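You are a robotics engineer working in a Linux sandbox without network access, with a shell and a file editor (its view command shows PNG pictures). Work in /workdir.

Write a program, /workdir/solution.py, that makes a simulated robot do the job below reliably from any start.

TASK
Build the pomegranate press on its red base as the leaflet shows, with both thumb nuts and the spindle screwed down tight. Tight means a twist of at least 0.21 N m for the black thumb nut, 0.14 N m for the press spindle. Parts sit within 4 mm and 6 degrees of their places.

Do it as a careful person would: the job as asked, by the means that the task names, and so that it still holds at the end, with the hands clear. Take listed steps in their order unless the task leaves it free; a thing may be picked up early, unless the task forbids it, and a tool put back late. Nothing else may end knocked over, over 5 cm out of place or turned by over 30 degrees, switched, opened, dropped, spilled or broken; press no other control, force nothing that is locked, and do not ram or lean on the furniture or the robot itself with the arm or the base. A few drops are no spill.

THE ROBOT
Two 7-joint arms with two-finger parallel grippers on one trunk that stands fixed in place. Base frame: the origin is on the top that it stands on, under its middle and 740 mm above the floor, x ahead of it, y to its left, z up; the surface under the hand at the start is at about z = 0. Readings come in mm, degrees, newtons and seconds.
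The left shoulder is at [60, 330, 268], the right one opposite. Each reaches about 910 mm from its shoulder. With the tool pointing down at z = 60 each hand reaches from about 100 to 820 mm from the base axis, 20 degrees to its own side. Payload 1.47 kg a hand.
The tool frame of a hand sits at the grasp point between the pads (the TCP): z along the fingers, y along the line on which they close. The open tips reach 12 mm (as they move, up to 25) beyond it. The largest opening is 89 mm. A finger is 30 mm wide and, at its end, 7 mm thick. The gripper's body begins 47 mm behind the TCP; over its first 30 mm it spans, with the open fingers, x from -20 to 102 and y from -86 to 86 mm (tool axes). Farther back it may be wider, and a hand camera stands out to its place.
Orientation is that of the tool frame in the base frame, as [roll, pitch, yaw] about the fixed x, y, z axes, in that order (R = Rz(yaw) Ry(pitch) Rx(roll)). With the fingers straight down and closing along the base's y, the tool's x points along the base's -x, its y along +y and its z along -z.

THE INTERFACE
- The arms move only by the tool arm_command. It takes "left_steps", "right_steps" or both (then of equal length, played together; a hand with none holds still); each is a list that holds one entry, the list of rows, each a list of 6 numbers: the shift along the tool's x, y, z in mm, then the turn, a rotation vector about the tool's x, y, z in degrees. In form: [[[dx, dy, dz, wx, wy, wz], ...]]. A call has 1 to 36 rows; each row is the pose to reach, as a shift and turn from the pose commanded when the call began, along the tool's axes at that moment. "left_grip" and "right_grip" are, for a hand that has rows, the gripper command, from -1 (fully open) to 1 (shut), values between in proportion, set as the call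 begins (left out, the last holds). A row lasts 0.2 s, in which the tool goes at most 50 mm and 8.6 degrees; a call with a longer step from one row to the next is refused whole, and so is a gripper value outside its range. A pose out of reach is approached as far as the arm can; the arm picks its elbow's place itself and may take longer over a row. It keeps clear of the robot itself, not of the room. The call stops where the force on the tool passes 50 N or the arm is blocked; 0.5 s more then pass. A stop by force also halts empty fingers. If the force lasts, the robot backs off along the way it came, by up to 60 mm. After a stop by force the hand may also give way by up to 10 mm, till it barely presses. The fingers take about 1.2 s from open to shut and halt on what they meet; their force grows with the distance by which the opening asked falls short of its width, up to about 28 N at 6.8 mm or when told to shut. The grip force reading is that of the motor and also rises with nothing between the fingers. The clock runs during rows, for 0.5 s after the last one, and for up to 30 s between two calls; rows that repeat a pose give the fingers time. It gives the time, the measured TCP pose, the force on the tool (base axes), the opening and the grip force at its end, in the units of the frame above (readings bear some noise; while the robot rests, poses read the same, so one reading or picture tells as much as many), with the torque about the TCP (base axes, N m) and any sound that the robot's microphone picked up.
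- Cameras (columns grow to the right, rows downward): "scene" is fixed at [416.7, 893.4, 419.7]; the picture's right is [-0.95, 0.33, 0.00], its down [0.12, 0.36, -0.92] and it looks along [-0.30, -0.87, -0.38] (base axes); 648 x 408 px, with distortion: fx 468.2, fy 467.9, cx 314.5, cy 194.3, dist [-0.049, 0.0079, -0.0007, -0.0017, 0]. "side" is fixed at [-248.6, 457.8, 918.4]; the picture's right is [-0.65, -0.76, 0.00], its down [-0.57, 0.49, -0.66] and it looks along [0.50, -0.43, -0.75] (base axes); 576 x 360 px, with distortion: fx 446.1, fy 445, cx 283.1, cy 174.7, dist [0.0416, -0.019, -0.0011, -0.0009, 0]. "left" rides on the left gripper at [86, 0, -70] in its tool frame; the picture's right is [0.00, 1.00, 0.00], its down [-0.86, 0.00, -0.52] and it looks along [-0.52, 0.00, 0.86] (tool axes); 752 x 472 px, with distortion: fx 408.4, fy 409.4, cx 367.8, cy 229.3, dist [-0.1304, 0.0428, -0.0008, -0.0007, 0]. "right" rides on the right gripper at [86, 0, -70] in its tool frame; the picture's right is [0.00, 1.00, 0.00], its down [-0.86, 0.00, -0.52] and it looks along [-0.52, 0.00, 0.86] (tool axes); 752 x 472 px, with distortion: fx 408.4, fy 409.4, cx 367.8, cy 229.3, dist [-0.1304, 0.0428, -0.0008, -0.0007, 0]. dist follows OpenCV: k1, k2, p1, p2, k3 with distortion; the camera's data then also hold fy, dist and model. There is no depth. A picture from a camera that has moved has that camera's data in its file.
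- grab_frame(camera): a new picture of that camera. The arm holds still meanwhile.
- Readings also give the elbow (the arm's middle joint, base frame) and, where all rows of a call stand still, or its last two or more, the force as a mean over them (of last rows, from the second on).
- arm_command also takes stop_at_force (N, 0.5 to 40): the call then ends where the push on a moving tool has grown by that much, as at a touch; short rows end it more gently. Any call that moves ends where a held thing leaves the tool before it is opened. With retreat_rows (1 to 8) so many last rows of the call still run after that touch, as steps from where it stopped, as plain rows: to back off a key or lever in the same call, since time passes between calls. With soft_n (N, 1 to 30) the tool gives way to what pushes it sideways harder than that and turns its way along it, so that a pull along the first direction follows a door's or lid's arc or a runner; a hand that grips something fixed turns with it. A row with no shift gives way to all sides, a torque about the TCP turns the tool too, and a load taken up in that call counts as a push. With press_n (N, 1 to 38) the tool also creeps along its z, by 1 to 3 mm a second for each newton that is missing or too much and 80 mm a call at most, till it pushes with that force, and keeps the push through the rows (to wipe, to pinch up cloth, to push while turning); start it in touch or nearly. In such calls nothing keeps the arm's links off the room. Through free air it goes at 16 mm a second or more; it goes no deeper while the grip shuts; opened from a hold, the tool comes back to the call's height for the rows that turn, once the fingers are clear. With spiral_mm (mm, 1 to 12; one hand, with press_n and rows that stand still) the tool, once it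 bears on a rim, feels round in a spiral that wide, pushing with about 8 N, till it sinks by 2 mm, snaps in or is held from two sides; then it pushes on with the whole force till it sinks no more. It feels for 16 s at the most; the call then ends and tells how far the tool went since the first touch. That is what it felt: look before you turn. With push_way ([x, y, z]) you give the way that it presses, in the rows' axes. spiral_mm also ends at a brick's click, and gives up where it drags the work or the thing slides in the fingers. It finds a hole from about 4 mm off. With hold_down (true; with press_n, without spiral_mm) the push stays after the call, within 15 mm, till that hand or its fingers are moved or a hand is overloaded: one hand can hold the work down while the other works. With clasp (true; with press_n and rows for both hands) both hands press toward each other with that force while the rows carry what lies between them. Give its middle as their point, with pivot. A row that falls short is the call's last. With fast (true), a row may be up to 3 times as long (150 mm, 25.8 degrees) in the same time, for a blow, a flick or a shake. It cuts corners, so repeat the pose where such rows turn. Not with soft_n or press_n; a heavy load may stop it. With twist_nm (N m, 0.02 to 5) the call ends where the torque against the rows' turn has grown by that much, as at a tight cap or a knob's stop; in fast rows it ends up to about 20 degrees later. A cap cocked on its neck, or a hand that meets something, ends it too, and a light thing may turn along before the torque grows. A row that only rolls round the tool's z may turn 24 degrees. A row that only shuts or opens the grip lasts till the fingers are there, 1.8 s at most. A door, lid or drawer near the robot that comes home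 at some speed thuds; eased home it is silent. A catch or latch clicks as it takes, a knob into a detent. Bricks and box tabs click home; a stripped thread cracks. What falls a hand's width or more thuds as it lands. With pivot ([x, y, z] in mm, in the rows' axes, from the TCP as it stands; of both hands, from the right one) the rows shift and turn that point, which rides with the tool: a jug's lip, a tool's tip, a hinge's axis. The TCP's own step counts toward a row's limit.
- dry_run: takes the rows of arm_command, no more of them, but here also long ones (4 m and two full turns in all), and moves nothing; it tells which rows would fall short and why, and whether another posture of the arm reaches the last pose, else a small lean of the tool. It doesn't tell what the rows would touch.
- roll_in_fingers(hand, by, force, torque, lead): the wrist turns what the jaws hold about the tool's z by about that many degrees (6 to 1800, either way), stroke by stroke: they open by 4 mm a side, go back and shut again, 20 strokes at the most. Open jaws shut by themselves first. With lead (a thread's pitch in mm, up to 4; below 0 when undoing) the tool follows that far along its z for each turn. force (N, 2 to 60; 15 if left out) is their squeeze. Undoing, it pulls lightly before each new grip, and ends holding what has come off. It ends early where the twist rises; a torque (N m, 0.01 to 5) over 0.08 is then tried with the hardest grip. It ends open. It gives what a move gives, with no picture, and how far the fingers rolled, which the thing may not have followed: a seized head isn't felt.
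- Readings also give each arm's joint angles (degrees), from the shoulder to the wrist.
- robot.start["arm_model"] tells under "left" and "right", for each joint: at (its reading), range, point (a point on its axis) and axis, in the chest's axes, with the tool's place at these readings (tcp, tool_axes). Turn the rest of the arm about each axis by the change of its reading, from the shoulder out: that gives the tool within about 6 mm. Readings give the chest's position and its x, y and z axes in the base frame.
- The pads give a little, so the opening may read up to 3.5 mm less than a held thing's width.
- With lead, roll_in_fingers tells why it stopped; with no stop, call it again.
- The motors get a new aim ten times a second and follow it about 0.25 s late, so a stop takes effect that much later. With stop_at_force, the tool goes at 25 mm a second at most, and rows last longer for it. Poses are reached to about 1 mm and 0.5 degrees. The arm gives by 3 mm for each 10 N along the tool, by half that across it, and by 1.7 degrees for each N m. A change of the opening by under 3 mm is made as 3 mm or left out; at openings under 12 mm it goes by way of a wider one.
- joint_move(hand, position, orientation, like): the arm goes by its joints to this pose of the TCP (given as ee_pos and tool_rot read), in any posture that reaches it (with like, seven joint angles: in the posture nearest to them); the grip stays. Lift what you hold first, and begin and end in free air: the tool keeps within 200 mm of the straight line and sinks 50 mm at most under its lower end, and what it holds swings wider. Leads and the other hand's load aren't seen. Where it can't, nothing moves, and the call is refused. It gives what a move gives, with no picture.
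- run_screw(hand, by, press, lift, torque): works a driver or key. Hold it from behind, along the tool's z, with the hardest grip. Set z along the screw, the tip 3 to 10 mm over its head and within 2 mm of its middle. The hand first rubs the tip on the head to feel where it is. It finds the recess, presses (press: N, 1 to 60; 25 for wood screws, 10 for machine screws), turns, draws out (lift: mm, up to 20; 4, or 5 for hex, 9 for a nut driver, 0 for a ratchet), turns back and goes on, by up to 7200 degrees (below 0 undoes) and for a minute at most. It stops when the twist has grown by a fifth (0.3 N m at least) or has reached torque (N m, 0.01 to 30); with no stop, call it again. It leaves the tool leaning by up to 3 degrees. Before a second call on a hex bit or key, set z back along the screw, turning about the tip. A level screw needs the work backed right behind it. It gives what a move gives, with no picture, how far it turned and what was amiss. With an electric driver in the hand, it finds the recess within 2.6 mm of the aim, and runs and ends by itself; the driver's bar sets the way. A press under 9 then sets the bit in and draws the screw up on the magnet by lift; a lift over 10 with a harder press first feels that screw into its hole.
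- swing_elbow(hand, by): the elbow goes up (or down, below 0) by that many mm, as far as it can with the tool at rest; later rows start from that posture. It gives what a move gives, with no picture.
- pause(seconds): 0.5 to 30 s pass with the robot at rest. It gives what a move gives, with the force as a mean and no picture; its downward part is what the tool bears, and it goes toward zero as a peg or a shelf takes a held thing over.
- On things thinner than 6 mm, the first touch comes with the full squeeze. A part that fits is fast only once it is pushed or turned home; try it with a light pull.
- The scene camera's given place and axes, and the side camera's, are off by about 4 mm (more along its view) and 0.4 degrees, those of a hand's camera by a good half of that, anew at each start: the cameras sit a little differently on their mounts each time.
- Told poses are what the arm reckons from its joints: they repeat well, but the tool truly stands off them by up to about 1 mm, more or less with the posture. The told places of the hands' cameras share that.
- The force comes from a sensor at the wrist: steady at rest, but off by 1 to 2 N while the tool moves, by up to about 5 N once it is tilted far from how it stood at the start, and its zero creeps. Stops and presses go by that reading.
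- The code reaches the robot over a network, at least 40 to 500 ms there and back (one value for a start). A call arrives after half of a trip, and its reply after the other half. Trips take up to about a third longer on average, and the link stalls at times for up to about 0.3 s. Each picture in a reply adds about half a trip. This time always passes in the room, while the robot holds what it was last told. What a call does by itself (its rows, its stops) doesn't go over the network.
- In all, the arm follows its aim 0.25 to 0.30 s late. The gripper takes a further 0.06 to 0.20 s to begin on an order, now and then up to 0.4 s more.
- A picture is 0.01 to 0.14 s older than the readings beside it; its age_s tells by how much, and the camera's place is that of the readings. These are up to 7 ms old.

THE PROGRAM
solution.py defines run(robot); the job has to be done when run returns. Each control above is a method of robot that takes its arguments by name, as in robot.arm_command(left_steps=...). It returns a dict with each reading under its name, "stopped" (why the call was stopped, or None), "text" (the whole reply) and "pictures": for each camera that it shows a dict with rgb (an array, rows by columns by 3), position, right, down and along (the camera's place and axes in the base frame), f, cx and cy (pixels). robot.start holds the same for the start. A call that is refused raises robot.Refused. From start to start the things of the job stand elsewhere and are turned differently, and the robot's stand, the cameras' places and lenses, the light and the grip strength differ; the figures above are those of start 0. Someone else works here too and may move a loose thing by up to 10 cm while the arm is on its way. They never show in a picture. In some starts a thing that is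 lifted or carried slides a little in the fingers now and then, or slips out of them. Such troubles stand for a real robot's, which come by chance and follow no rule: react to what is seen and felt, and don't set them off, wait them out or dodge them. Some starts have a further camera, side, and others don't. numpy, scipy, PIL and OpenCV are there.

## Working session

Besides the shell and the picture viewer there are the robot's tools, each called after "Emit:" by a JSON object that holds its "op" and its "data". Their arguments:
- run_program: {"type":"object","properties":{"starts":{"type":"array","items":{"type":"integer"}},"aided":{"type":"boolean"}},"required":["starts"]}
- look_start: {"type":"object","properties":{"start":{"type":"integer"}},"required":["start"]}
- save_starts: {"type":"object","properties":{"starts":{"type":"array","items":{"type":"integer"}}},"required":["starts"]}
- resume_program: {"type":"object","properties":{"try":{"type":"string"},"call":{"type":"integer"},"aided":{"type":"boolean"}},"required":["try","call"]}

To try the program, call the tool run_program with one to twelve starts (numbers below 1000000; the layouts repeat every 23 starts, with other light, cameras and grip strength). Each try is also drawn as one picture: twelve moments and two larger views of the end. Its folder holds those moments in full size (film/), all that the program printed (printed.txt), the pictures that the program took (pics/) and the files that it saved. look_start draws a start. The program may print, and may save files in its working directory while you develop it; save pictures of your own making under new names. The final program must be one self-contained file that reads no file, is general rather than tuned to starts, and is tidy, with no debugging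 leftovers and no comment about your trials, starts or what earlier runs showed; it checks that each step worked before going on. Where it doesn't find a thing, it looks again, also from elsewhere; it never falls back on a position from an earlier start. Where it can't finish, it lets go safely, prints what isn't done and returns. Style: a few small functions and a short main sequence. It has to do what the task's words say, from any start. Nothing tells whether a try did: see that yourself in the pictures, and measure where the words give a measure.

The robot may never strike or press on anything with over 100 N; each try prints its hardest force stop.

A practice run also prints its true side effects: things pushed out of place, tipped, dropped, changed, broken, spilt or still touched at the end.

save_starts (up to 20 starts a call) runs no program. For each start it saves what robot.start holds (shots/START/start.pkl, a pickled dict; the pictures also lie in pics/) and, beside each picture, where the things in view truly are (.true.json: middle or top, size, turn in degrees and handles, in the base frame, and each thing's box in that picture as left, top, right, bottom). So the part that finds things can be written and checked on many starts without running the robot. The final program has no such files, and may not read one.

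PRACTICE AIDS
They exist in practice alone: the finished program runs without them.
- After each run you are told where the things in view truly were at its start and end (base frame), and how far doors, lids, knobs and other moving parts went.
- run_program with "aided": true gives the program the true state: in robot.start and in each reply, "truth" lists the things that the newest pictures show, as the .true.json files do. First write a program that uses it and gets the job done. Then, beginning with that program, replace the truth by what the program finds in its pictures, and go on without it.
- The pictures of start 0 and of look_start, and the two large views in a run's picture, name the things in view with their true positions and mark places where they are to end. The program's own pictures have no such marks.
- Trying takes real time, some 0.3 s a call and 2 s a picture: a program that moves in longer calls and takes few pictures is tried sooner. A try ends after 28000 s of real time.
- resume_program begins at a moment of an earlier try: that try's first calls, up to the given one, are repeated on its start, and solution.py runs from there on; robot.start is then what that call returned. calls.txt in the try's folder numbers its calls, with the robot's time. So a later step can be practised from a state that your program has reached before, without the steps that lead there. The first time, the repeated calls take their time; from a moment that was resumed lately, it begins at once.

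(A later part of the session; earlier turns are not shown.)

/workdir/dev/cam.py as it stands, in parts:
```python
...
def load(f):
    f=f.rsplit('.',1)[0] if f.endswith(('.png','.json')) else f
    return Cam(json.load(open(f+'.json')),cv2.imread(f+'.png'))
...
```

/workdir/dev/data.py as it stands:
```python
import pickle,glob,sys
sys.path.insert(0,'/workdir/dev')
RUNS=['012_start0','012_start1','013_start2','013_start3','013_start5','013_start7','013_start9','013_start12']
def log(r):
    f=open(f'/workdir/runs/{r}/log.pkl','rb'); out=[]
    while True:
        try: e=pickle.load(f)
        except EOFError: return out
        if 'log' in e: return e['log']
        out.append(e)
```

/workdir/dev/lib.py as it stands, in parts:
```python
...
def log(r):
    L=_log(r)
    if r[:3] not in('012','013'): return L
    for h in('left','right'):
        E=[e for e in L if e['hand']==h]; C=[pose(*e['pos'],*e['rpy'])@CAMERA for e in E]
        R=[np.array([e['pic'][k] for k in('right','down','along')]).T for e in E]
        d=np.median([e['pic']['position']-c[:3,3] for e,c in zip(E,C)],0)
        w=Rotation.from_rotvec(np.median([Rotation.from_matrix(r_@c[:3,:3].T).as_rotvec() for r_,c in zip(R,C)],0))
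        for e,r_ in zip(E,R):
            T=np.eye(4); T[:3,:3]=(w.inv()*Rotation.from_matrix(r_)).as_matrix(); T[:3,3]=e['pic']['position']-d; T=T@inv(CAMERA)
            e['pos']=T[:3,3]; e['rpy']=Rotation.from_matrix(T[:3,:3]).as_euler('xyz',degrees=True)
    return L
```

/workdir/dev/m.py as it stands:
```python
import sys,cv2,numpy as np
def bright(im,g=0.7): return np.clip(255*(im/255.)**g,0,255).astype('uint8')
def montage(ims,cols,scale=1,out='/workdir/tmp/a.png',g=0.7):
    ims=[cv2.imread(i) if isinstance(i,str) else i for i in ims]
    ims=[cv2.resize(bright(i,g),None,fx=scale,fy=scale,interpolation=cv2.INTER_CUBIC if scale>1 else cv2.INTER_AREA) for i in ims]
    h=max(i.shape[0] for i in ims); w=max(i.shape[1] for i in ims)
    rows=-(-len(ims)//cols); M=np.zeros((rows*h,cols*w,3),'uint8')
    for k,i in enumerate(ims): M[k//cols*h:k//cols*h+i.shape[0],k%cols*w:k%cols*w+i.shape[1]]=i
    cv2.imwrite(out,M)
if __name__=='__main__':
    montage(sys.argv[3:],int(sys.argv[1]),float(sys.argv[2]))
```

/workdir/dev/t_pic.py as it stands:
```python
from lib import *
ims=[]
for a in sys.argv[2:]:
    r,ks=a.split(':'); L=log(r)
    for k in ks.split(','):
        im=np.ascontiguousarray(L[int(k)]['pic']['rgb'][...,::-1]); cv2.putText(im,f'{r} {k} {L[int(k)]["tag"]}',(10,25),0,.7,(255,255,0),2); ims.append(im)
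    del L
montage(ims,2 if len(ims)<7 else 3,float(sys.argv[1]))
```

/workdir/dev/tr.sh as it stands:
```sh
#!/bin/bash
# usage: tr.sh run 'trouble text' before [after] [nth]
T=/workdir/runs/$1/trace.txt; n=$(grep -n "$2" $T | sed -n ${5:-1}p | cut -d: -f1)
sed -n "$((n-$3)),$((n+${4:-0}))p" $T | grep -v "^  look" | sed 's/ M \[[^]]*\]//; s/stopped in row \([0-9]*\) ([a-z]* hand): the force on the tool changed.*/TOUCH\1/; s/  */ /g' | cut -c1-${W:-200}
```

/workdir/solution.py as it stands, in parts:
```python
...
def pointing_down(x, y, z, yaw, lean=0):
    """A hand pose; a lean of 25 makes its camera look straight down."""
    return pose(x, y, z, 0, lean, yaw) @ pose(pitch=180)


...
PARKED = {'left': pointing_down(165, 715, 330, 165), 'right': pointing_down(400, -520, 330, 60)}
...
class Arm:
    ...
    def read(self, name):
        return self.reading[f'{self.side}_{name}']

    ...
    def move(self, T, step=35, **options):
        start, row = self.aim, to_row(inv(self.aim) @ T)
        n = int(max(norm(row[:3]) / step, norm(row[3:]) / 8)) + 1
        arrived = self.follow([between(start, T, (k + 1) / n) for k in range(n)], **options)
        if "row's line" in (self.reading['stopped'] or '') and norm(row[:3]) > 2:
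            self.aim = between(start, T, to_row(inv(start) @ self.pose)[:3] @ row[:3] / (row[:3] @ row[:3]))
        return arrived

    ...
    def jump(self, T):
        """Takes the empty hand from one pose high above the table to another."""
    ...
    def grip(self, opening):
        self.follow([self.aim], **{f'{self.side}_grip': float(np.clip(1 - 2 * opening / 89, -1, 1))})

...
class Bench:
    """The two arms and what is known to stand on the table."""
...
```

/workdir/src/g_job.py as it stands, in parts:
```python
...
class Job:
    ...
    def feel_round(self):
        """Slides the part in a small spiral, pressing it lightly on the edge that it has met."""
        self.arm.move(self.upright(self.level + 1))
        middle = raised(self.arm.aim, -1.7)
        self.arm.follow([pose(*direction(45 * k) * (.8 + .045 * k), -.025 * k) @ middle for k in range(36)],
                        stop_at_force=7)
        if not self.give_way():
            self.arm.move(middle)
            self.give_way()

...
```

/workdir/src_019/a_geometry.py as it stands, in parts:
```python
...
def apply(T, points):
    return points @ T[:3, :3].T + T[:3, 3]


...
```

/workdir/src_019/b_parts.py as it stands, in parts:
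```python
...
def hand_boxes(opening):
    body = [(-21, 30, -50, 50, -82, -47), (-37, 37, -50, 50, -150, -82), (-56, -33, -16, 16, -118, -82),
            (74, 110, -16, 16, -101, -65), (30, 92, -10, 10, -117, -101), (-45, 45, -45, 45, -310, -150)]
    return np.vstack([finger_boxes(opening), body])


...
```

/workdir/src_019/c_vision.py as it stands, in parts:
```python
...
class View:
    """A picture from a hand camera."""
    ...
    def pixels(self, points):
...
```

Emit:
{"op": "run_program", "data": {"starts": [1,3,5,9,16,19,21,12]}}

```text
start 1: the program ran to its end; ended at 415 s after 279 calls; force stops 0; side effects: pp head is still touched; picture: runs/022_start1/film.png
truly, at the start (base frame, mm): red press base middle [255.0, 122.0, 97.0], turned -90.0 degrees; steel juice beaker middle [77.0, -190.0, 26.0], turned -153.0 degrees; black spacer middle [427.0, -211.0, 42.0], turned 179.0 degrees; brass spacer middle [424.0, -317.0, 48.0], turned 179.0 degrees; black spacer middle [425.0, -264.0, 42.0], turned 179.0 degrees; brass spacer middle [423.0, -370.0, 48.0], turned 179.0 degrees; funnel bridge middle [314.0, 406.0, 18.0], turned 0.0 degrees; white drip spout middle [326.0, -228.0, 34.0], turned 179.0 degrees; seed basket middle [197.0, -32.0, 25.0], turned -173.0 degrees; wooden plunger middle [115.0, 58.0, 17.0], turned -170.0 degrees; red crossbar middle [315.0, 321.0, 21.0], turned 0.0 degrees; black thumb nut middle [377.0, 151.0, 9.0], turned 162.0 degrees; black thumb nut middle [376.0, 37.0, 9.0], turned -160.0 degrees; press spindle middle [324.0, -343.0, 46.0], turned -91.0 degrees; leaflet middle [523.0, 99.0, 133.0], turned -91.0 degrees; bar rest middle [315.0, 366.0, 7.0], turned 0.0 degrees
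truly, at the end (base frame, mm): red press base middle [255.0, 122.0, 97.0], turned -90.0 degrees; steel juice beaker middle [77.0, -190.0, 26.0], turned -153.0 degrees; black spacer middle [427.0, -211.0, 42.0], turned 179.0 degrees; brass spacer middle [424.0, -317.0, 48.0], turned 179.0 degrees; black spacer middle [425.0, -264.0, 42.0], turned 179.0 degrees; brass spacer middle [423.0, -370.0, 48.0], turned 179.0 degrees; funnel bridge middle [314.0, 406.0, 18.0], turned 0.0 degrees; white drip spout middle [326.0, -228.0, 34.0], turned 179.0 degrees; seed basket middle [197.0, -32.0, 25.0], turned -173.0 degrees; wooden plunger middle [115.0, 58.0, 17.0], turned -170.0 degrees; red crossbar middle [254.0, 123.0, 213.0], turned -90.0 degrees; black thumb nut middle [377.0, 151.0, 9.0], turned 162.0 degrees; black thumb nut middle [376.0, 37.0, 9.0], turned -160.0 degrees; press spindle middle [324.0, -343.0, 46.0], turned -91.0 degrees; leaflet middle [523.0, 99.0, 133.0], turned -91.0 degrees; bar rest middle [315.0, 366.0, 7.0], turned 0.0 degrees

start 3: the program ran to its end; ended at 338 s after 206 calls; force stops 0; side effects: pp bridge is still touched; picture: runs/022_start3/film.png
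truly, at the start (base frame, mm): red press base middle [308.0, 170.0, 97.0], turned -101.0 degrees; steel juice beaker middle [106.0, -70.0, 26.0], turned -170.0 degrees; black spacer middle [448.0, -162.0, 42.0], turned -175.0 degrees; brass spacer middle [457.0, -268.0, 48.0], turned -175.0 degrees; black spacer middle [453.0, -215.0, 42.0], turned -175.0 degrees; brass spacer middle [461.0, -321.0, 48.0], turned -175.0 degrees; funnel bridge middle [227.0, 440.0, 18.0], turned 9.0 degrees; white drip spout middle [350.0, -191.0, 34.0], turned -175.0 degrees; seed basket middle [164.0, 84.0, 25.0], turned -170.0 degrees; wooden plunger middle [155.0, 200.0, 17.0], turned 144.0 degrees; red crossbar middle [240.0, 356.0, 21.0], turned 9.0 degrees; black thumb nut middle [415.0, 220.0, 9.0], turned -180.0 degrees; black thumb nut middle [415.0, 150.0, 9.0], turned -180.0 degrees; press spindle middle [360.0, -305.0, 46.0], turned -85.0 degrees; steel mill crown middle [415.0, 550.0, 25.0], turned -180.0 degrees; steel mill crown middle [320.0, 550.0, 25.0], turned -180.0 degrees
truly, at the end (base frame, mm): red press base middle [308.0, 170.0, 97.0], turned -101.0 degrees; steel juice beaker middle [106.0, -70.0, 26.0], turned -170.0 degrees; black spacer middle [448.0, -162.0, 42.0], turned -175.0 degrees; brass spacer middle [457.0, -268.0, 48.0], turned -175.0 degrees; black spacer middle [453.0, -215.0, 42.0], turned -175.0 degrees; brass spacer middle [461.0, -321.0, 48.0], turned -175.0 degrees; funnel bridge middle [308.0, 170.0, 210.0], turned -100.0 degrees; white drip spout middle [350.0, -191.0, 34.0], turned -175.0 degrees; seed basket middle [164.0, 84.0, 25.0], turned -170.0 degrees; wooden plunger middle [155.0, 200.0, 17.0], turned 144.0 degrees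; red crossbar middle [240.0, 356.0, 21.0], turned 9.0 degrees; black thumb nut middle [415.0, 220.0, 9.0], turned -180.0 degrees; black thumb nut middle [415.0, 150.0, 9.0], turned -180.0 degrees; press spindle middle [360.0, -305.0, 46.0], turned -85.0 degrees; leaflet middle [554.0, 121.0, 133.0], turned -88.0 degrees; bar rest middle [233.0, 400.0, 7.0], turned 9.0 degrees

start 5: the program ran to its end; ended at 567 s after 300 calls; force stops 0; side effects: pp bridge is still touched; picture: runs/022_start5/film.png
truly, at the start (base frame, mm): red press base middle [244.0, 113.0, 97.0], turned -95.0 degrees; steel juice beaker middle [157.0, -233.0, 26.0], turned -149.0 degrees; black spacer middle [372.0, -208.0, 42.0], turned -178.0 degrees; brass spacer middle [376.0, -314.0, 48.0], turned -178.0 degrees; black spacer middle [374.0, -261.0, 42.0], turned -178.0 degrees; brass spacer middle [379.0, -367.0, 48.0], turned -178.0 degrees; funnel bridge middle [245.0, 371.0, 18.0], turned 2.0 degrees; white drip spout middle [273.0, -232.0, 34.0], turned -178.0 degrees; seed basket middle [119.0, 65.0, 25.0], turned 171.0 degrees; wooden plunger middle [115.0, 166.0, 17.0], turned 154.0 degrees; red crossbar middle [248.0, 286.0, 21.0], turned 2.0 degrees; black thumb nut middle [380.0, 235.0, 9.0], turned -169.0 degrees; black thumb nut middle [344.0, 176.0, 9.0], turned -179.0 degrees; press spindle middle [278.0, -347.0, 46.0], turned -88.0 degrees; leaflet middle [517.0, 147.0, 133.0], turned -92.0 degrees; steel mill crown middle [365.0, 500.0, 25.0], turned -180.0 degrees
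truly, at the end (base frame, mm): red press base middle [244.0, 113.0, 97.0], turned -95.0 degrees; steel juice beaker middle [157.0, -233.0, 26.0], turned -149.0 degrees; black spacer middle [372.0, -208.0, 42.0], turned -178.0 degrees; brass spacer middle [376.0, -314.0, 48.0], turned -178.0 degrees; black spacer middle [374.0, -261.0, 42.0], turned -178.0 degrees; brass spacer middle [379.0, -367.0, 48.0], turned -178.0 degrees; funnel bridge middle [244.0, 113.0, 210.0], turned -96.0 degrees; white drip spout middle [273.0, -232.0, 34.0], turned -178.0 degrees; seed basket middle [119.0, 65.0, 25.0], turned 171.0 degrees; wooden plunger middle [115.0, 166.0, 17.0], turned 154.0 degrees; red crossbar middle [248.0, 286.0, 21.0], turned 2.0 degrees; black thumb nut middle [380.0, 235.0, 9.0], turned -169.0 degrees; black thumb nut middle [344.0, 176.0, 9.0], turned -179.0 degrees; press spindle middle [278.0, -347.0, 46.0], turned -88.0 degrees; leaflet middle [517.0, 147.0, 133.0], turned -92.0 degrees; bar rest middle [246.0, 331.0, 7.0], turned 2.0 degrees

start 9: the program ran to its end; ended at 316 s after 198 calls; force stops 0; side effects: pp bridge is still touched; picture: runs/022_start9/film.png
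truly, at the start (base frame, mm): red press base middle [241.0, 117.0, 97.0], turned -88.0 degrees; steel juice beaker middle [155.0, -258.0, 26.0], turned -165.0 degrees; black spacer middle [367.0, -192.0, 42.0], turned 180.0 degrees; brass spacer middle [366.0, -298.0, 48.0], turned 180.0 degrees; black spacer middle [367.0, -245.0, 42.0], turned 180.0 degrees; brass spacer middle [366.0, -351.0, 48.0], turned 180.0 degrees; funnel bridge middle [222.0, 404.0, 18.0], turned 11.0 degrees; white drip spout middle [267.0, -211.0, 34.0], turned 180.0 degrees; seed basket middle [85.0, 64.0, 25.0], turned 166.0 degrees; wooden plunger middle [126.0, 197.0, 17.0], turned -153.0 degrees; red crossbar middle [238.0, 320.0, 21.0], turned 11.0 degrees; black thumb nut middle [357.0, 225.0, 9.0], turned 171.0 degrees; black thumb nut middle [358.0, 172.0, 9.0], turned -179.0 degrees; press spindle middle [266.0, -326.0, 46.0], turned -90.0 degrees; leaflet middle [513.0, 95.0, 133.0], turned -90.0 degrees; bar rest middle [229.0, 365.0, 7.0], turned 11.0 degrees
truly, at the end (base frame, mm): red press base middle [241.0, 117.0, 97.0], turned -88.0 degrees; steel juice beaker middle [155.0, -258.0, 26.0], turned -165.0 degrees; black spacer middle [367.0, -192.0, 42.0], turned 180.0 degrees; brass spacer middle [366.0, -298.0, 48.0], turned 180.0 degrees; black spacer middle [367.0, -245.0, 42.0], turned 180.0 degrees; brass spacer middle [366.0, -351.0, 48.0], turned 180.0 degrees; funnel bridge middle [241.0, 117.0, 210.0], turned -88.0 degrees; white drip spout middle [267.0, -211.0, 34.0], turned 180.0 degrees; seed basket middle [85.0, 64.0, 25.0], turned 166.0 degrees; wooden plunger middle [126.0, 197.0, 17.0], turned -153.0 degrees; red crossbar middle [238.0, 320.0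, 21.0], turned 11.0 degrees; black thumb nut middle [357.0, 225.0, 9.0], turned 171.0 degrees; black thumb nut middle [358.0, 172.0, 9.0], turned -179.0 degrees; press spindle middle [266.0, -326.0, 46.0], turned -90.0 degrees; leaflet middle [513.0, 95.0, 133.0], turned -90.0 degrees; bar rest middle [229.0, 365.0, 7.0], turned 11.0 degrees

start 16: the program ran to its end; ended at 578 s after 280 calls; force stops 0; side effects: pp bridge is still touched; picture: runs/022_start16/film.png
truly, at the start (base frame, mm): red press base middle [251.0, 97.0, 97.0], turned -84.0 degrees; steel juice beaker middle [136.0, -158.0, 26.0], turned 146.0 degrees; black spacer middle [352.0, -190.0, 42.0], turned -178.0 degrees; brass spacer middle [357.0, -296.0, 48.0], turned -178.0 degrees; black spacer middle [355.0, -243.0, 42.0], turned -178.0 degrees; brass spacer middle [359.0, -349.0, 48.0], turned -178.0 degrees; funnel bridge middle [292.0, 385.0, 18.0], turned -1.0 degrees; white drip spout middle [253.0, -215.0, 34.0], turned -178.0 degrees; seed basket middle [122.0, 69.0, 25.0], turned 164.0 degrees; wooden plunger middle [127.0, 201.0, 17.0], turned 177.0 degrees; red crossbar middle [291.0, 300.0, 21.0], turned -1.0 degrees; black thumb nut middle [377.0, 159.0, 9.0], turned -179.0 degrees; black thumb nut middle [351.0, 68.0, 9.0], turned -171.0 degrees; press spindle middle [258.0, -329.0, 46.0], turned -88.0 degrees; steel mill crown middle [365.0, 500.0, 25.0], turned -180.0 degrees; leaflet middle [524.0, 13.0, 133.0], turned -88.0 degrees
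truly, at the end (base frame, mm): red press base middle [251.0, 97.0, 97.0], turned -84.0 degrees; steel juice beaker middle [136.0, -158.0, 26.0], turned 146.0 degrees; black spacer middle [352.0, -190.0, 42.0], turned -178.0 degrees; brass spacer middle [357.0, -296.0, 48.0], turned -178.0 degrees; black spacer middle [355.0, -243.0, 42.0], turned -178.0 degrees; brass spacer middle [359.0, -349.0, 48.0], turned -178.0 degrees; funnel bridge middle [251.0, 98.0, 209.0], turned -83.0 degrees; white drip spout middle [253.0, -215.0, 34.0], turned -178.0 degrees; seed basket middle [122.0, 69.0, 25.0], turned 164.0 degrees; wooden plunger middle [127.0, 201.0, 17.0], turned 177.0 degrees; red crossbar middle [291.0, 300.0, 21.0], turned -1.0 degrees; black thumb nut middle [377.0, 159.0, 9.0], turned -179.0 degrees; black thumb nut middle [351.0, 68.0, 9.0], turned -171.0 degrees; press spindle middle [258.0, -329.0, 46.0], turned -88.0 degrees; leaflet middle [524.0, 13.0, 133.0], turned -88.0 degrees; bar rest middle [291.0, 345.0, 7.0], turned -1.0 degrees

start 19: the program ran to its end; ended at 361 s after 226 calls; force stops 0; side effects: pp bridge is still touched; picture: runs/022_start19/film.png
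truly, at the start (base frame, mm): red press base middle [241.0, 108.0, 97.0], turned -95.0 degrees; steel juice beaker middle [138.0, -107.0, 26.0], turned -161.0 degrees; black spacer middle [378.0, -218.0, 42.0], turned -177.0 degrees; brass spacer middle [384.0, -324.0, 48.0], turned -177.0 degrees; black spacer middle [381.0, -271.0, 42.0], turned -177.0 degrees; brass spacer middle [388.0, -377.0, 48.0], turned -177.0 degrees; funnel bridge middle [292.0, 359.0, 18.0], turned 4.0 degrees; white drip spout middle [279.0, -244.0, 34.0], turned -177.0 degrees; seed basket middle [116.0, 68.0, 25.0], turned -176.0 degrees; wooden plunger middle [104.0, 172.0, 17.0], turned -147.0 degrees; red crossbar middle [299.0, 274.0, 21.0], turned 4.0 degrees; black thumb nut middle [369.0, 194.0, 9.0], turned 146.0 degrees; black thumb nut middle [344.0, 63.0, 9.0], turned 173.0 degrees; press spindle middle [286.0, -359.0, 46.0], turned -87.0 degrees; leaflet middle [510.0, 42.0, 133.0], turned -91.0 degrees; bar rest middle [295.0, 319.0, 7.0], turned 4.0 degrees
truly, at the end (base frame, mm): red press base middle [241.0, 108.0, 97.0], turned -95.0 degrees; steel juice beaker middle [138.0, -107.0, 26.0], turned -161.0 degrees; black spacer middle [378.0, -218.0, 42.0], turned -177.0 degrees; brass spacer middle [384.0, -324.0, 48.0], turned -177.0 degrees; black spacer middle [381.0, -271.0, 42.0], turned -177.0 degrees; brass spacer middle [388.0, -377.0, 48.0], turned -177.0 degrees; funnel bridge middle [241.0, 109.0, 209.0], turned -94.0 degrees; white drip spout middle [279.0, -244.0, 34.0], turned -177.0 degrees; seed basket middle [116.0, 68.0, 25.0], turned -176.0 degrees; wooden plunger middle [104.0, 172.0, 17.0], turned -147.0 degrees; red crossbar middle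 [299.0, 274.0, 21.0], turned 4.0 degrees; black thumb nut middle [369.0, 194.0, 9.0], turned 146.0 degrees; black thumb nut middle [344.0, 63.0, 9.0], turned 173.0 degrees; press spindle middle [286.0, -359.0, 46.0], turned -87.0 degrees; leaflet middle [510.0, 42.0, 133.0], turned -91.0 degrees; bar rest middle [295.0, 319.0, 7.0], turned 4.0 degrees

start 21: the program ran to its end; ended at 379 s after 240 calls; force stops 0; side effects: pp head is still touched; picture: runs/022_start21/film.png
truly, at the start (base frame, mm): red press base middle [241.0, 138.0, 97.0], turned -93.0 degrees; steel juice beaker middle [166.0, -197.0, 26.0], turned 174.0 degrees; black spacer middle [415.0, -215.0, 42.0], turned 178.0 degrees; brass spacer middle [410.0, -321.0, 48.0], turned 178.0 degrees; black spacer middle [412.0, -268.0, 42.0], turned 178.0 degrees; brass spacer middle [408.0, -374.0, 48.0], turned 178.0 degrees; funnel bridge middle [327.0, 399.0, 18.0], turned -11.0 degrees; white drip spout middle [314.0, -231.0, 34.0], turned 178.0 degrees; seed basket middle [129.0, 42.0, 25.0], turned -161.0 degrees; wooden plunger middle [100.0, 201.0, 17.0], turned -170.0 degrees; red crossbar middle [311.0, 316.0, 21.0], turned -11.0 degrees; black thumb nut middle [347.0, 183.0, 9.0], turned -154.0 degrees; black thumb nut middle [356.0, 43.0, 9.0], turned 165.0 degrees; press spindle middle [309.0, -346.0, 46.0], turned -92.0 degrees; leaflet middle [520.0, 99.0, 133.0], turned -90.0 degrees; steel mill crown middle [365.0, 500.0, 25.0], turned 180.0 degrees
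truly, at the end (base frame, mm): red press base middle [241.0, 138.0, 97.0], turned -93.0 degrees; steel juice beaker middle [166.0, -197.0, 26.0], turned 174.0 degrees; black spacer middle [415.0, -215.0, 42.0], turned 178.0 degrees; brass spacer middle [410.0, -321.0, 48.0], turned 178.0 degrees; black spacer middle [412.0, -268.0, 42.0], turned 178.0 degrees; brass spacer middle [408.0, -374.0, 48.0], turned 178.0 degrees; funnel bridge middle [327.0, 399.0, 18.0], turned -11.0 degrees; white drip spout middle [314.0, -231.0, 34.0], turned 178.0 degrees; seed basket middle [129.0, 42.0, 25.0], turned -161.0 degrees; wooden plunger middle [100.0, 201.0, 17.0], turned -170.0 degrees; red crossbar middle [242.0, 138.0, 212.0], turned 87.0 degrees; black thumb nut middle [347.0, 183.0, 9.0], turned -154.0 degrees; black thumb nut middle [356.0, 43.0, 9.0], turned 165.0 degrees; press spindle middle [309.0, -346.0, 46.0], turned -92.0 degrees; leaflet middle [520.0, 99.0, 133.0], turned -90.0 degrees; bar rest middle [319.0, 360.0, 7.0], turned -11.0 degrees

start 12: the program ran to its end; ended at 275 s after 147 calls; force stops 0; side effects: pp low is still touched; picture: runs/022_start12/film.png
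truly, at the start (base frame, mm): red press base middle [297.0, 148.0, 97.0], turned -96.0 degrees; steel juice beaker middle [107.0, -158.0, 26.0], turned -154.0 degrees; black spacer middle [423.0, -176.0, 42.0], turned 176.0 degrees; brass spacer middle [415.0, -282.0, 48.0], turned 176.0 degrees; black spacer middle [419.0, -229.0, 42.0], turned 176.0 degrees; brass spacer middle [411.0, -335.0, 48.0], turned 176.0 degrees; funnel bridge middle [260.0, 438.0, 18.0], turned -17.0 degrees; white drip spout middle [322.0, -189.0, 34.0], turned 176.0 degrees; seed basket middle [119.0, 125.0, 25.0], turned -157.0 degrees; wooden plunger middle [149.0, 206.0, 17.0], turned 171.0 degrees; red crossbar middle [235.0, 357.0, 21.0], turned -17.0 degrees; black thumb nut middle [374.0, 310.0, 9.0], turned 167.0 degrees; black thumb nut middle [408.0, 119.0, 9.0], turned 154.0 degrees; press spindle middle [313.0, -303.0, 46.0], turned -94.0 degrees; steel mill crown middle [415.0, 550.0, 25.0], turned 180.0 degrees; steel mill crown middle [320.0, 550.0, 25.0], turned 180.0 degrees
truly, at the end (base frame, mm): red press base middle [297.0, 148.0, 97.0], turned -96.0 degrees; steel juice beaker middle [107.0, -158.0, 26.0], turned -154.0 degrees; black spacer middle [289.0, 71.0, 238.0], turned 40.0 degrees; brass spacer middle [415.0, -282.0, 48.0], turned 176.0 degrees; black spacer middle [419.0, -229.0, 42.0], turned 176.0 degrees; brass spacer middle [411.0, -335.0, 48.0], turned 176.0 degrees; funnel bridge middle [260.0, 438.0, 18.0], turned -17.0 degrees; white drip spout middle [322.0, -189.0, 34.0], turned 176.0 degrees; seed basket middle [119.0, 125.0, 25.0], turned -157.0 degrees; wooden plunger middle [149.0, 206.0, 17.0], turned 171.0 degrees; red crossbar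 middle [235.0, 357.0, 21.0], turned -17.0 degrees; black thumb nut middle [374.0, 310.0, 9.0], turned 167.0 degrees; black thumb nut middle [408.0, 119.0, 9.0], turned 154.0 degrees; press spindle middle [313.0, -303.0, 46.0], turned -94.0 degrees; rock salt jar middle [320.0, 645.0, 74.0], turned 180.0 degrees; leaflet middle [564.0, 180.0, 133.0], turned -86.0 degrees
```

```bash
cd /workdir; for r in runs/022_*; do echo $r $(grep '== ' $r/trace.txt); awk '/FEEL/{f=f "f"} /SWING/{f=f "s"} /ENTER to 188/{f=f "|"} /TRIAL/{printf "%-14s %s\n", f, $0; f=""}' $r/trace.txt | sed 's/TRIAL [a-z ]*//' | cut -c1-130; done
```

```text
runs/022_start1 == crossbar left grasp yaw 0 lean 6 goal yaw 180
f|f            [ 0.  0. -0.] True took 32 at [-0.3 -0.1] -0.0 lean 5.6
f|ff           [-0.8  0.2 -0.1] True took 35 at [0.7 0.3] -0.2 lean 5.2
ff|ss          [ 0.1 -1.2  0.2] True took 35 at [ 0.5 -0.1] 0.1 lean 1.9
f|f            [-0.8 -1.6  0. ] True took 26 at [0.1 0.8] 0.1 lean 1.8
f|             [-0.   0.   0.2] True took 18 at [0.1 0.4] 0.3 lean 1.8
|f             [0.7 0.4 0.2] True took 18 at [-0.1  0. ] -0.1 lean 2.3
f|ss           [-0.5  1.1 -0.1] True took 30 at [0.5 0.7] -0.3 lean 2.7
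ff|            [-0.4 -1.8 -0. ] True took 22 at [0.4 0.2] 0.0 lean 4.2
|ff            [-0.  0.  0.] True took 29 at [1.9 1.3] 0.2 lean 3.8
runs/022_start12 == black spacer right grasp yaw 110 lean 38 goal yaw 140
|f             [-0.  0. -0.] True took 16 at [0.1 0.1] 0.2 lean 40.5
|              [-0.6 -0.5  0. ] True took 2 at [-0.6 -0.8] -0.3 lean 40.3
|              [-1.2 -0.2 -0.2] True took 2 at [-0.8 -0.4] -0.3 lean 40.3
|              [-0.9 -1.6 -0. ] True took 2 at [-0.8 -1. ] 0.2 lean 40.5
|              [0. 0. 0.] True took 2 at [-0.4 -0. ] 0.1 lean 40.2
|              [-0.5 -0.6  0.1] True took 2 at [-0.9 -0.8] 0.1 lean 40.2
f|f            [ 0.4  1.1 -0.2] True took 30 at [-0.4  0.2] 0.0 lean 40.2
f|f            [-1.3  1.3  0.2] True took 32 at [-0.1  0.4] 0.3 lean 40.2
|              [-0. -0.  0.] True took 3 at [-0.1 -0.4] -0.1 lean 40.2
runs/022_start16 == funnel bridge left grasp yaw 35 lean 6 goal yaw 180
ss|            [-0.  0.  0.] True took 29 at [0.5 1. ] -0.0 lean 12.5
|ss            [0.5 0.6 0. ] True took 31 at [0.5 1.4] -0.4 lean 18.8
s|fs           [ 1.2  0.3 -0.1] True took 48 at [-0.1  0.9] -0.5 lean 21.2
fs|            [-0.9 -1.5 -0.2] True took 34 at [0.7 2.1] -0.2 lean 15.1
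s|ff           [-0.  -0.   0.1] True took 51 at [0.9 1.7] 0.1 lean 17.2
fs|f           [-0.3 -0.7 -0.1] True took 51 at [-1.1  1.1] -0.1 lean 18.5
ff|f           [-1.2 -0.1 -0. ] True took 49 at [0.8 1.8] 0.0 lean 19.1
|f             [ 1.7  0.7 -0.2] True took 24 at [0.  0.9] -0.3 lean 19.7
f|             [-0.  -0.  -0.1] True took 23 at [0.4 1.3] 0.2 lean 18.9
runs/022_start19 == funnel bridge left grasp yaw 35 lean 6 goal yaw 180
|              [-0.  0. -0.] True took 6 at [ 0.2 -0.4] -0.1 lean 5.8
s|             [-0.5  0.7  0. ] True took 15 at [-0.6 -0.1] 0.0 lean 3.4
s|s            [ 0.5  1.1 -0.1] True took 23 at [ 0.  -0.4] 0.2 lean 4.7
ss|s           [ 0.2 -1.8  0.1] True took 31 at [ 0.4 -0.7] -0.1 lean 12.0
|              [-0.  0. -0.] True took 6 at [0. 0.] -0.1 lean 12.6
|s             [-0.7  0.3  0.1] True took 14 at [-0.8  0.3] -0.2 lean 9.9
ss|            [ 0.2 -1.2  0.2] True took 24 at [ 0.3 -0.4] 0.1 lean 13.5
fss|f          [ 1.6 -0.9  0.1] True took 49 at [ 0.  -1.2] -0.1 lean 19.5
|              [-0.   0.   0.2] True took 6 at [0.1 0. ] -0.0 lean 18.9
runs/022_start21 == crossbar left grasp yaw 180 lean 6 goal yaw 180
|f             [-0. -0.  0.] True took 16 at [0.1 0.2] 0.0 lean 5.1
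|f             [-0.8 -0.2  0. ] True took 19 at [0.1 1.2] 0.1 lean 5.4
f|             [1.1 0.6 0.1] True took 20 at [-0.7  1.2] 0.3 lean 5.4
ff|            [1.8 0.  0.1] True took 28 at [-0.2  0.4] -0.0 lean 5.3
|f             [ 0. -0. -0.] True took 19 at [-0.1  0.8] -0.1 lean 5.3
f|s            [ 0.8 -0.2  0.2] True took 24 at [-0.1  0.4] 0.2 lean 3.5
f|fff          [ 0.9 -0.8 -0. ] True took 49 at [0.2 0.9] -0.1 lean 4.1
|              [-1.4  1.1 -0.1] True took 6 at [-1.   1.2] -0.0 lean 4.3
|f             [-0.  0.  0.] True took 15 at [ 0. -0.] -0.1 lean 4.5
runs/022_start3 == funnel bridge left grasp yaw 35 lean 6 goal yaw 180
s|f            [0. 0. 0.] True took 28 at [0.4 0.8] -0.3 lean 8.1
s|s            [-0.2 -0.8  0.1] True took 24 at [-0.4  0.8] 0.2 lean 8.4
ss|s           [-0.6 -1.1 -0.2] True took 31 at [-0.4  0.7] -0.6 lean 4.6
|              [1.6 0.8 0.1] True took 7 at [0.2 0.3] 0.2 lean 5.1
|              [-0.  -0.   0.2] True took 6 at [0.2 0.2] 0.1 lean 5.8
|              [ 0.7  0.4 -0. ] True took 6 at [1.1 0.2] 0.0 lean 6.3
f|             [-0.1 -1.2 -0. ] True took 21 at [-0.4 -0.1] -0.2 lean 6.1
f|             [-1.6  0.8 -0. ] True took 21 at [1. 1.] 0.0 lean 5.7
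|              [ 0.  -0.   0.1] True took 6 at [-0.4  0.1] 0.3 lean 6.9
runs/022_start5 == funnel bridge left grasp yaw 25 lean 12 goal yaw 180
ff|s           [-0. -0.  0.] True took 40 at [1.5 0.2] 0.2 lean 16.0
f|f            [ 0.6 -0.5  0.1] True took 36 at [3.3 1. ] 0.3 lean 16.9
fffffff|       [-0.  -1.2  0. ] False took 80 at [-3.1 -3.3] -0.0 lean 17.6
|s             [1.3 1.2 0.2] True took 17 at [1.8 1. ] 0.2 lean 16.7
ff|f           [ 0.  -0.   0.1] True took 45 at [2.2 1. ] 0.2 lean 17.0
f|f            [ 0.6 -0.5  0.2] True took 33 at [3.1 1.2] 0.1 lean 17.7
f|             [ 0.2  1.2 -0. ] True took 21 at [1.7 0.8] 0.1 lean 18.3
fff|s          [0.1 1.8 0. ] True took 52 at [3. 1.] 0.2 lean 17.8
f|f            [0.  0.  0.2] True took 32 at [1.8 0.3] -0.1 lean 18.0
runs/022_start9 == funnel bridge left grasp yaw 25 lean 12 goal yaw 180
|              [ 0. -0.  0.] True took 6 at [0.4 0.1] 0.3 lean 11.8
|s             [0.3 0.8 0.2] True took 14 at [0.3 0.4] 0.1 lean 8.3
|              [-0.6 -1.1  0. ] True took 6 at [-0.1 -0.7] 0.0 lean 7.0
s|s            [ 0.5 -1.7 -0. ] True took 26 at [0.7 0.2] 0.4 lean 11.8
|              [-0.   0.   0.1] True took 6 at [-0.2 -0.4] -0.0 lean 12.4
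|s             [0.7 0.5 0.1] True took 14 at [ 0.8 -0.2] 0.5 lean 9.6
|fs            [1.1 0.4 0.2] True took 28 at [ 0.9 -0.1] 0.5 lean 9.1
f|             [-1.7  0.5 -0.1] True took 16 at [-0.4 -0.1] 0.4 lean 8.5
|              [-0.  -0.   0.1] True took 6 at [-0.2 -0.4] 0.1 lean 8.6
```

```bash
cd /workdir; sed -i 's/(.8 + .045 \* k), -.025/(.8 + .065 * k), -.025/' src/g_job.py; W=230 dev/tr.sh 019_start18 'crossbar: something' 12 2; grep -n "look 8[5-9]" runs/019_start18/trace.txt; python3 dev/t_pic.py 0.85 019_start18:86,87; ls runs/019_start18 runs/019_start18/film | head -40
```

```text
 fit check_press<inspect base q=0.83 [270.9 128.7 -0. ] yaw -93.4 tilt 0.0 moved [ 1. 0.4 -0. ] [ 0. 0. -0.1] true-> [-0.9 -0.7 1.5] tilt 0 yaw -93.0
 joints jump<take t=793.6 l [268.6 283.9 289.7] 178.3 w 88.8 F [0.3, -0.4, 0.4] [11, -49, 0, 144, 1, 90, 9] 
 jump<take t=794.6 l [269.1 283.9 254.5] 178.2 w 88.8 F [0.1, -0.6, 0.3] [11, -49, 0, 150, 1, 85, 9] 
 grip<take t=796.3 l [268.7 283.9 255.3] 178.2 w 36.4 F [0.2, -0.3, 0.3] [11, -49, 0, 150, 1, 85, 9] 
 take<run t=803.3 l [268.7 284.3 95.8] 178.2 w 36.4 F [0.2, -0.3, 0.4] [11, -37, 1, 172, 2, 52, 8] 
 fit take<run crossbar q=0.87 [266.7 285.3 12.9] yaw -1.6 tilt 0.0 moved [-0.7 1.4 0.4] [-0. 0. 0.1] true-> [ 0.3 -0.3 1.1] tilt 0 yaw -2.0
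 take<run t=806.7 l [267.9 285.2 63.3] 178.2 w 36.4 F [0.4, -0.3, 0.4] [11, -30, 1, 174, 2, 42, 8] 
 fit take<run crossbar q=0.89 [266.6 285.1 13.1] yaw -1.6 tilt 0.0 moved [-0.2 -0.2 0.2] [-0. 0. -0.] true-> [ 0.4 -0.1 0.9] tilt 0 yaw -2.0
 take<run t=809.8 l [268.4 285.3 51.4] 178.7 w 36.4 F [-0.1, -0.2, 1.1] [11, -27, 1, 175, 3, 38, 8] TOUCH1
##### crossbar: something is in the way of the hand 1291
 release<put_back t=810.8 l [268. 285.3 81.5] 178.7 w 36.4 F [0.2, -0.3, 0.2] [10, -35, 1, 173, 2, 48, 8] 
 release<put_back t=812.7 l [267.9 284.5 290.6] 178.7 w 36.4 F [0.0, -0.2, 0.6] [10, -49, 1, 145, 2, 90, 9] 
522:  look 85 look_at_press<inspect [270.  128.2 300. ]
528:  look 86 take<run [268.9 284.3  96. ]
531:  look 87 take<run [268.1 285.2  63.6]
539:  look 88 survey<fit_part [265.  170.4 300.4]
541:  look 89 survey<fit_part [464.9 190.1 299.9]
runs/019_start18:
calls.txt
film
film.png
log.pkl
pics
printed.txt
solution.py
trace.txt

runs/019_start18/film:
00_0s.png
01_70s.png
02_99s.png
03_149s.png
04_213s.png
05_299s.png
06_372s.png
07_522s.png
08_722s.png
09_961s.png
10_1081s.png
11_1220s.png
```

View /workdir/tmp/a.png

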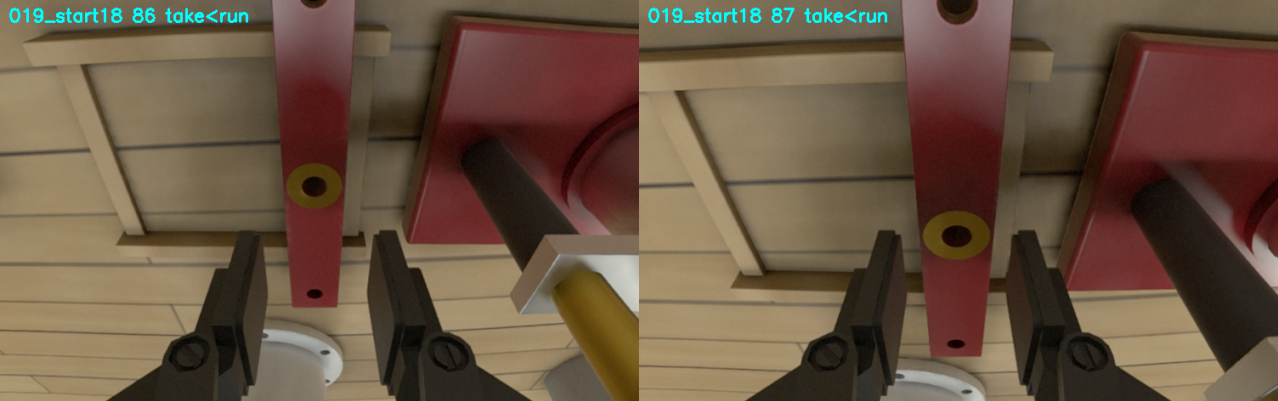

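```bash
cd /workdir; cat > dev/x_grip.py <<'E'

def _run(robot):
    bench = Bench(robot); R, L = bench.arms; out = []
    def shot(cam, tag):
        robot.pause(seconds=.5); p = robot.grab_frame(camera=cam)['pictures'][cam]
        out.append(dict(tag=tag, pic=p, L=L.pose, R=R.pose, w=L.read('grip_width'), wr=R.read('grip_width'), q=L.read('joint angles')))
    R.jump(PARKED['right'])
    for yaw in (71, 161):
        L.jump(pointing_down(330, 640, 260, yaw))
        for w in ((89, 70, 52, 36, 22, 10) if yaw == 71 else (36,)):
            L.grip(w); shot('scene', f'{yaw} {w}')
    L.grip(89)
    L.jump(pointing_down(330, 330, 300, 180, 25)); L.move(pointing_down(300, 330, 200, 180, -25)); shot('left', 'column'); shot('scene', 'column')
    L.move(pointing_down(300, 330, 150, 180, -35)); shot('left', 'column'); L.move(pointing_down(330, 330, 300, 180, 25))
    pickle.dump(out, open('grip.pkl', 'wb'))
E
cat src/*.py dev/hooks.py dev/x_grip.py > solution.py; python3 -m py_compile solution.py
```

```text
(no output)
```

Emit:
{"op": "run_program", "data": {"starts": [1], "aided": true}}

```text
start 1: the program ran to its end; ended at 45 s after 41 calls; force stops 0; side effects: none; picture: runs/023_start1/film.png
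truly, at the start (base frame, mm): red press base middle [255.0, 122.0, 97.0], turned -90.0 degrees; steel juice beaker middle [77.0, -190.0, 26.0], turned -153.0 degrees; black spacer middle [427.0, -211.0, 42.0], turned 179.0 degrees; brass spacer middle [424.0, -317.0, 48.0], turned 179.0 degrees; black spacer middle [425.0, -264.0, 42.0], turned 179.0 degrees; brass spacer middle [423.0, -370.0, 48.0], turned 179.0 degrees; funnel bridge middle [314.0, 406.0, 18.0], turned 0.0 degrees; white drip spout middle [326.0, -228.0, 34.0], turned 179.0 degrees; seed basket middle [197.0, -32.0, 25.0], turned -173.0 degrees; wooden plunger middle [115.0, 58.0, 17.0], turned -170.0 degrees; red crossbar middle [315.0, 321.0, 21.0], turned 0.0 degrees; black thumb nut middle [377.0, 151.0, 9.0], turned 162.0 degrees; black thumb nut middle [376.0, 37.0, 9.0], turned -160.0 degrees; press spindle middle [324.0, -343.0, 46.0], turned -91.0 degrees; leaflet middle [523.0, 99.0, 133.0], turned -91.0 degrees; bar rest middle [315.0, 366.0, 7.0], turned 0.0 degrees
truly, at the end (base frame, mm): red press base middle [255.0, 122.0, 97.0], turned -90.0 degrees; steel juice beaker middle [77.0, -190.0, 26.0], turned -153.0 degrees; black spacer middle [427.0, -211.0, 42.0], turned 179.0 degrees; brass spacer middle [424.0, -317.0, 48.0], turned 179.0 degrees; black spacer middle [425.0, -264.0, 42.0], turned 179.0 degrees; brass spacer middle [423.0, -370.0, 48.0], turned 179.0 degrees; funnel bridge middle [314.0, 406.0, 18.0], turned 0.0 degrees; white drip spout middle [326.0, -228.0, 34.0], turned 179.0 degrees; seed basket middle [197.0, -32.0, 25.0], turned -173.0 degrees; wooden plunger middle [115.0, 58.0, 17.0], turned -170.0 degrees; red crossbar middle [315.0, 321.0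, 21.0], turned 0.0 degrees; black thumb nut middle [377.0, 151.0, 9.0], turned 162.0 degrees; black thumb nut middle [376.0, 37.0, 9.0], turned -160.0 degrees; press spindle middle [324.0, -343.0, 46.0], turned -91.0 degrees; bar rest middle [315.0, 366.0, 7.0], turned 0.0 degrees; steel mill crown middle [365.0, 500.0, 25.0], turned 180.0 degrees
```

```bash
cd /workdir; cat > dev/t_grip.py <<'E'
from lib import *
O=pickle.load(open('/workdir/runs/023_start1/grip.pkl','rb'))
def cam(p):
    T=np.eye(4); T[:3,:3]=np.array([p[k] for k in('right','down','along')]).T; T[:3,3]=p['position']; return T
ims=[]
for e in O[:7]:
    v=View(e['pic'],np.eye(4),cam(e['pic']),0); S=3
    im=cv2.resize(np.ascontiguousarray(e['pic']['rgb'][...,::-1]),None,fx=S,fy=S,interpolation=cv2.INTER_CUBIC)
    for b in hand_boxes(e['w']):
        if e['tag'][:2]=='71':
            x=0; P=np.array([(x,b[2],b[4]),(x,b[3],b[4]),(x,b[3],b[5]),(x,b[2],b[5])])
        else: P=np.array([(b[0],0,b[4]),(b[1],0,b[4]),(b[1],0,b[5]),(b[0],0,b[5])])
        u=((v.pixels(apply(e['L'],P))+.5)*S).astype(np.int32); cv2.polylines(im,[u],True,(0,255,0),1)
    c=((v.pixels(apply(e['L'],np.array([[0,0,-50.]])))[0])*S).astype(int)
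    im=np.pad(im,((500,500),(500,500),(0,0)))[c[1]+500-380:c[1]+500+380,c[0]+500-450:c[0]+500+450].copy(); cv2.putText(im,f"{e['tag']} w={e['w']}",(10,30),0,1,(0,255,255),2); ims.append(im)
montage([ims[i] for i in (0,2,3,5)],2,.85)
E
python3 dev/t_grip.py
```

```text
(no output)
```

View /workdir/tmp/a.png

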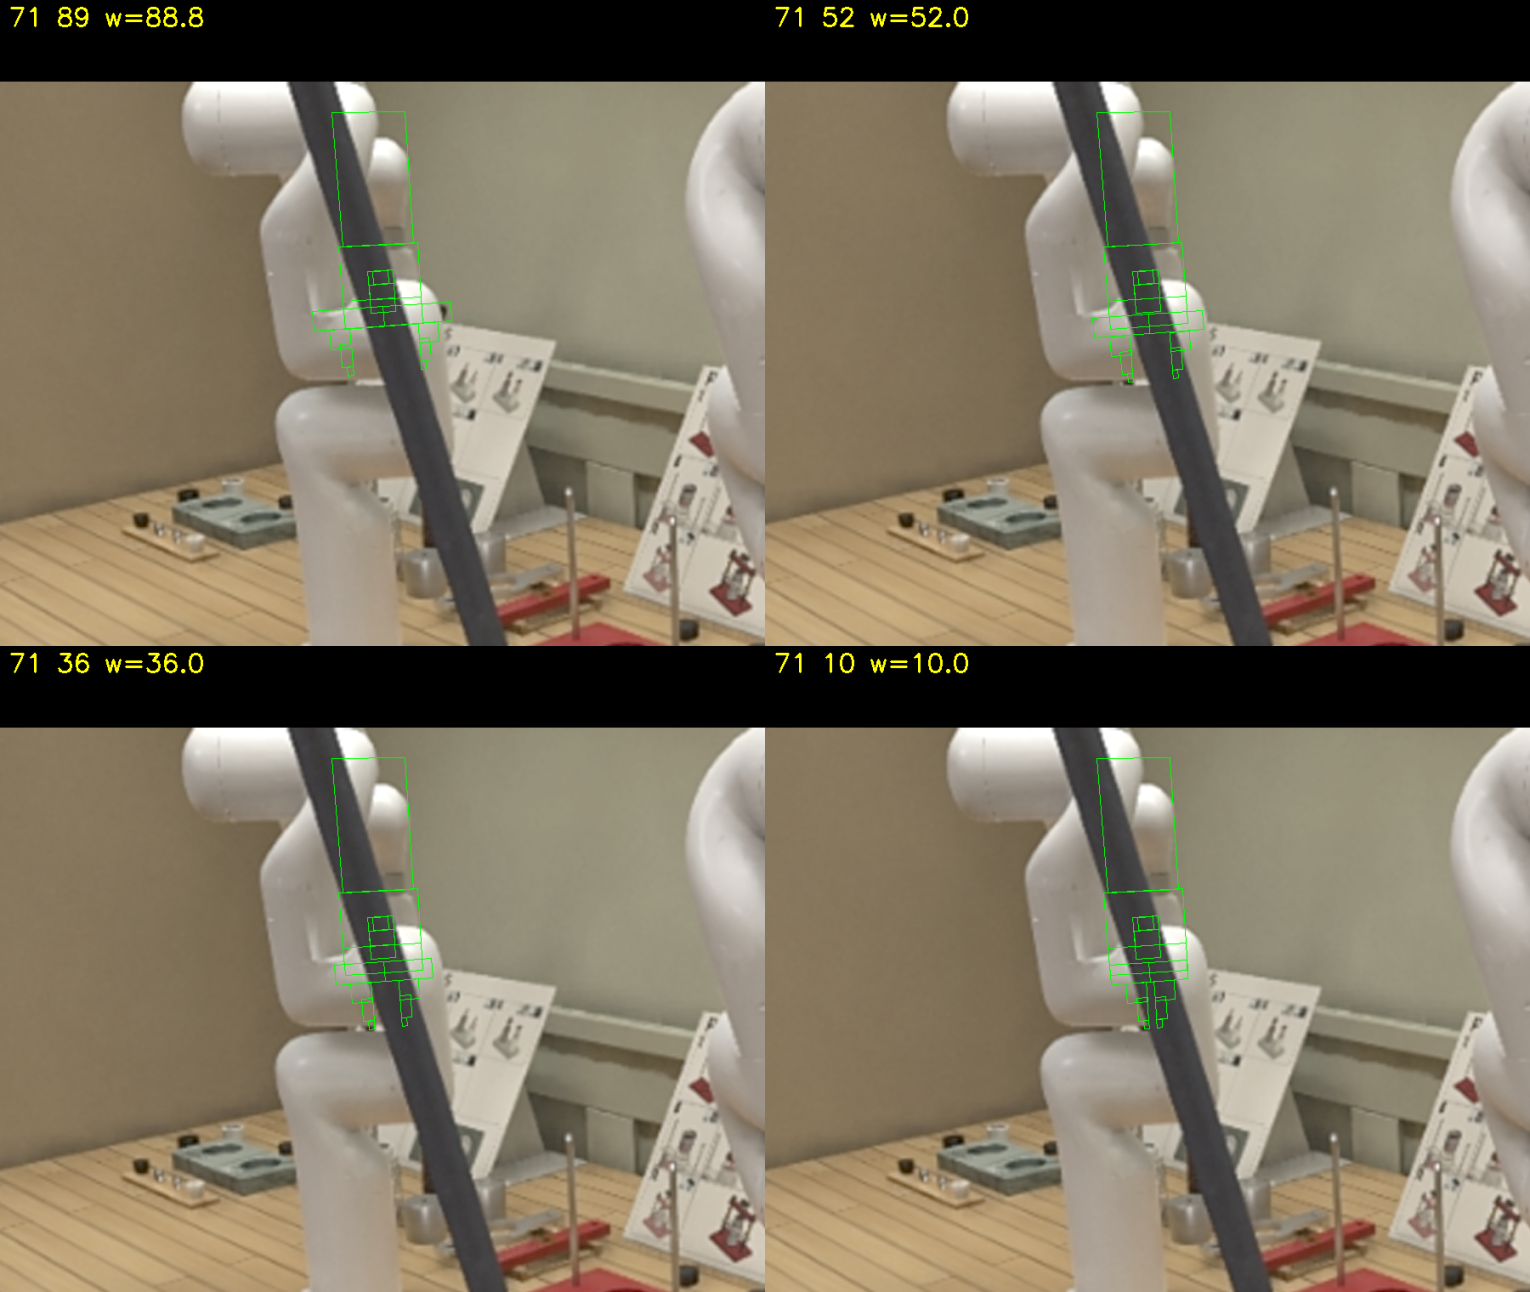

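Emit:
{"op": "run_program", "data": {"starts": [0], "aided": true}}

```text
start 0: the program ran to its end; ended at 49 s after 39 calls; force stops 0; side effects: none; picture: runs/024_start0/film.png
truly, at the start (base frame, mm): red press base middle [236.0, 93.0, 97.0], turned -89.0 degrees; steel juice beaker middle [129.0, -240.0, 26.0], turned -178.0 degrees; black spacer middle [403.0, -221.0, 42.0], turned 173.0 degrees; brass spacer middle [390.0, -326.0, 48.0], turned 173.0 degrees; black spacer middle [396.0, -274.0, 42.0], turned 173.0 degrees; brass spacer middle [383.0, -379.0, 48.0], turned 173.0 degrees; funnel bridge middle [242.0, 378.0, 18.0], turned 21.0 degrees; white drip spout middle [301.0, -229.0, 34.0], turned 173.0 degrees; seed basket middle [125.0, 38.0, 25.0], turned -168.0 degrees; wooden plunger middle [118.0, 176.0, 17.0], turned -153.0 degrees; red crossbar middle [273.0, 298.0, 21.0], turned 21.0 degrees; black thumb nut middle [362.0, 210.0, 9.0], turned 151.0 degrees; black thumb nut middle [361.0, 15.0, 9.0], turned 180.0 degrees; press spindle middle [287.0, -343.0, 46.0], turned -97.0 degrees; leaflet middle [519.0, 84.0, 133.0], turned -87.0 degrees; bar rest middle [257.0, 340.0, 7.0], turned 21.0 degrees
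truly, at the end (base frame, mm): red press base middle [236.0, 93.0, 97.0], turned -89.0 degrees; steel juice beaker middle [129.0, -240.0, 26.0], turned -178.0 degrees; black spacer middle [403.0, -221.0, 42.0], turned 173.0 degrees; brass spacer middle [390.0, -326.0, 48.0], turned 173.0 degrees; black spacer middle [396.0, -274.0, 42.0], turned 173.0 degrees; brass spacer middle [383.0, -379.0, 48.0], turned 173.0 degrees; funnel bridge middle [242.0, 378.0, 18.0], turned 21.0 degrees; white drip spout middle [301.0, -229.0, 34.0], turned 173.0 degrees; seed basket middle [125.0, 38.0, 25.0], turned -168.0 degrees; wooden plunger middle [118.0, 176.0, 17.0], turned -153.0 degrees; red crossbar middle [273.0, 298.0, 21.0], turned 21.0 degrees; black thumb nut middle [362.0, 210.0, 9.0], turned 151.0 degrees; black thumb nut middle [361.0, 15.0, 9.0], turned 180.0 degrees; press spindle middle [287.0, -343.0, 46.0], turned -97.0 degrees; bar rest middle [257.0, 340.0, 7.0], turned 21.0 degrees; steel mill crown middle [365.0, 500.0, 25.0], turned 180.0 degrees
```

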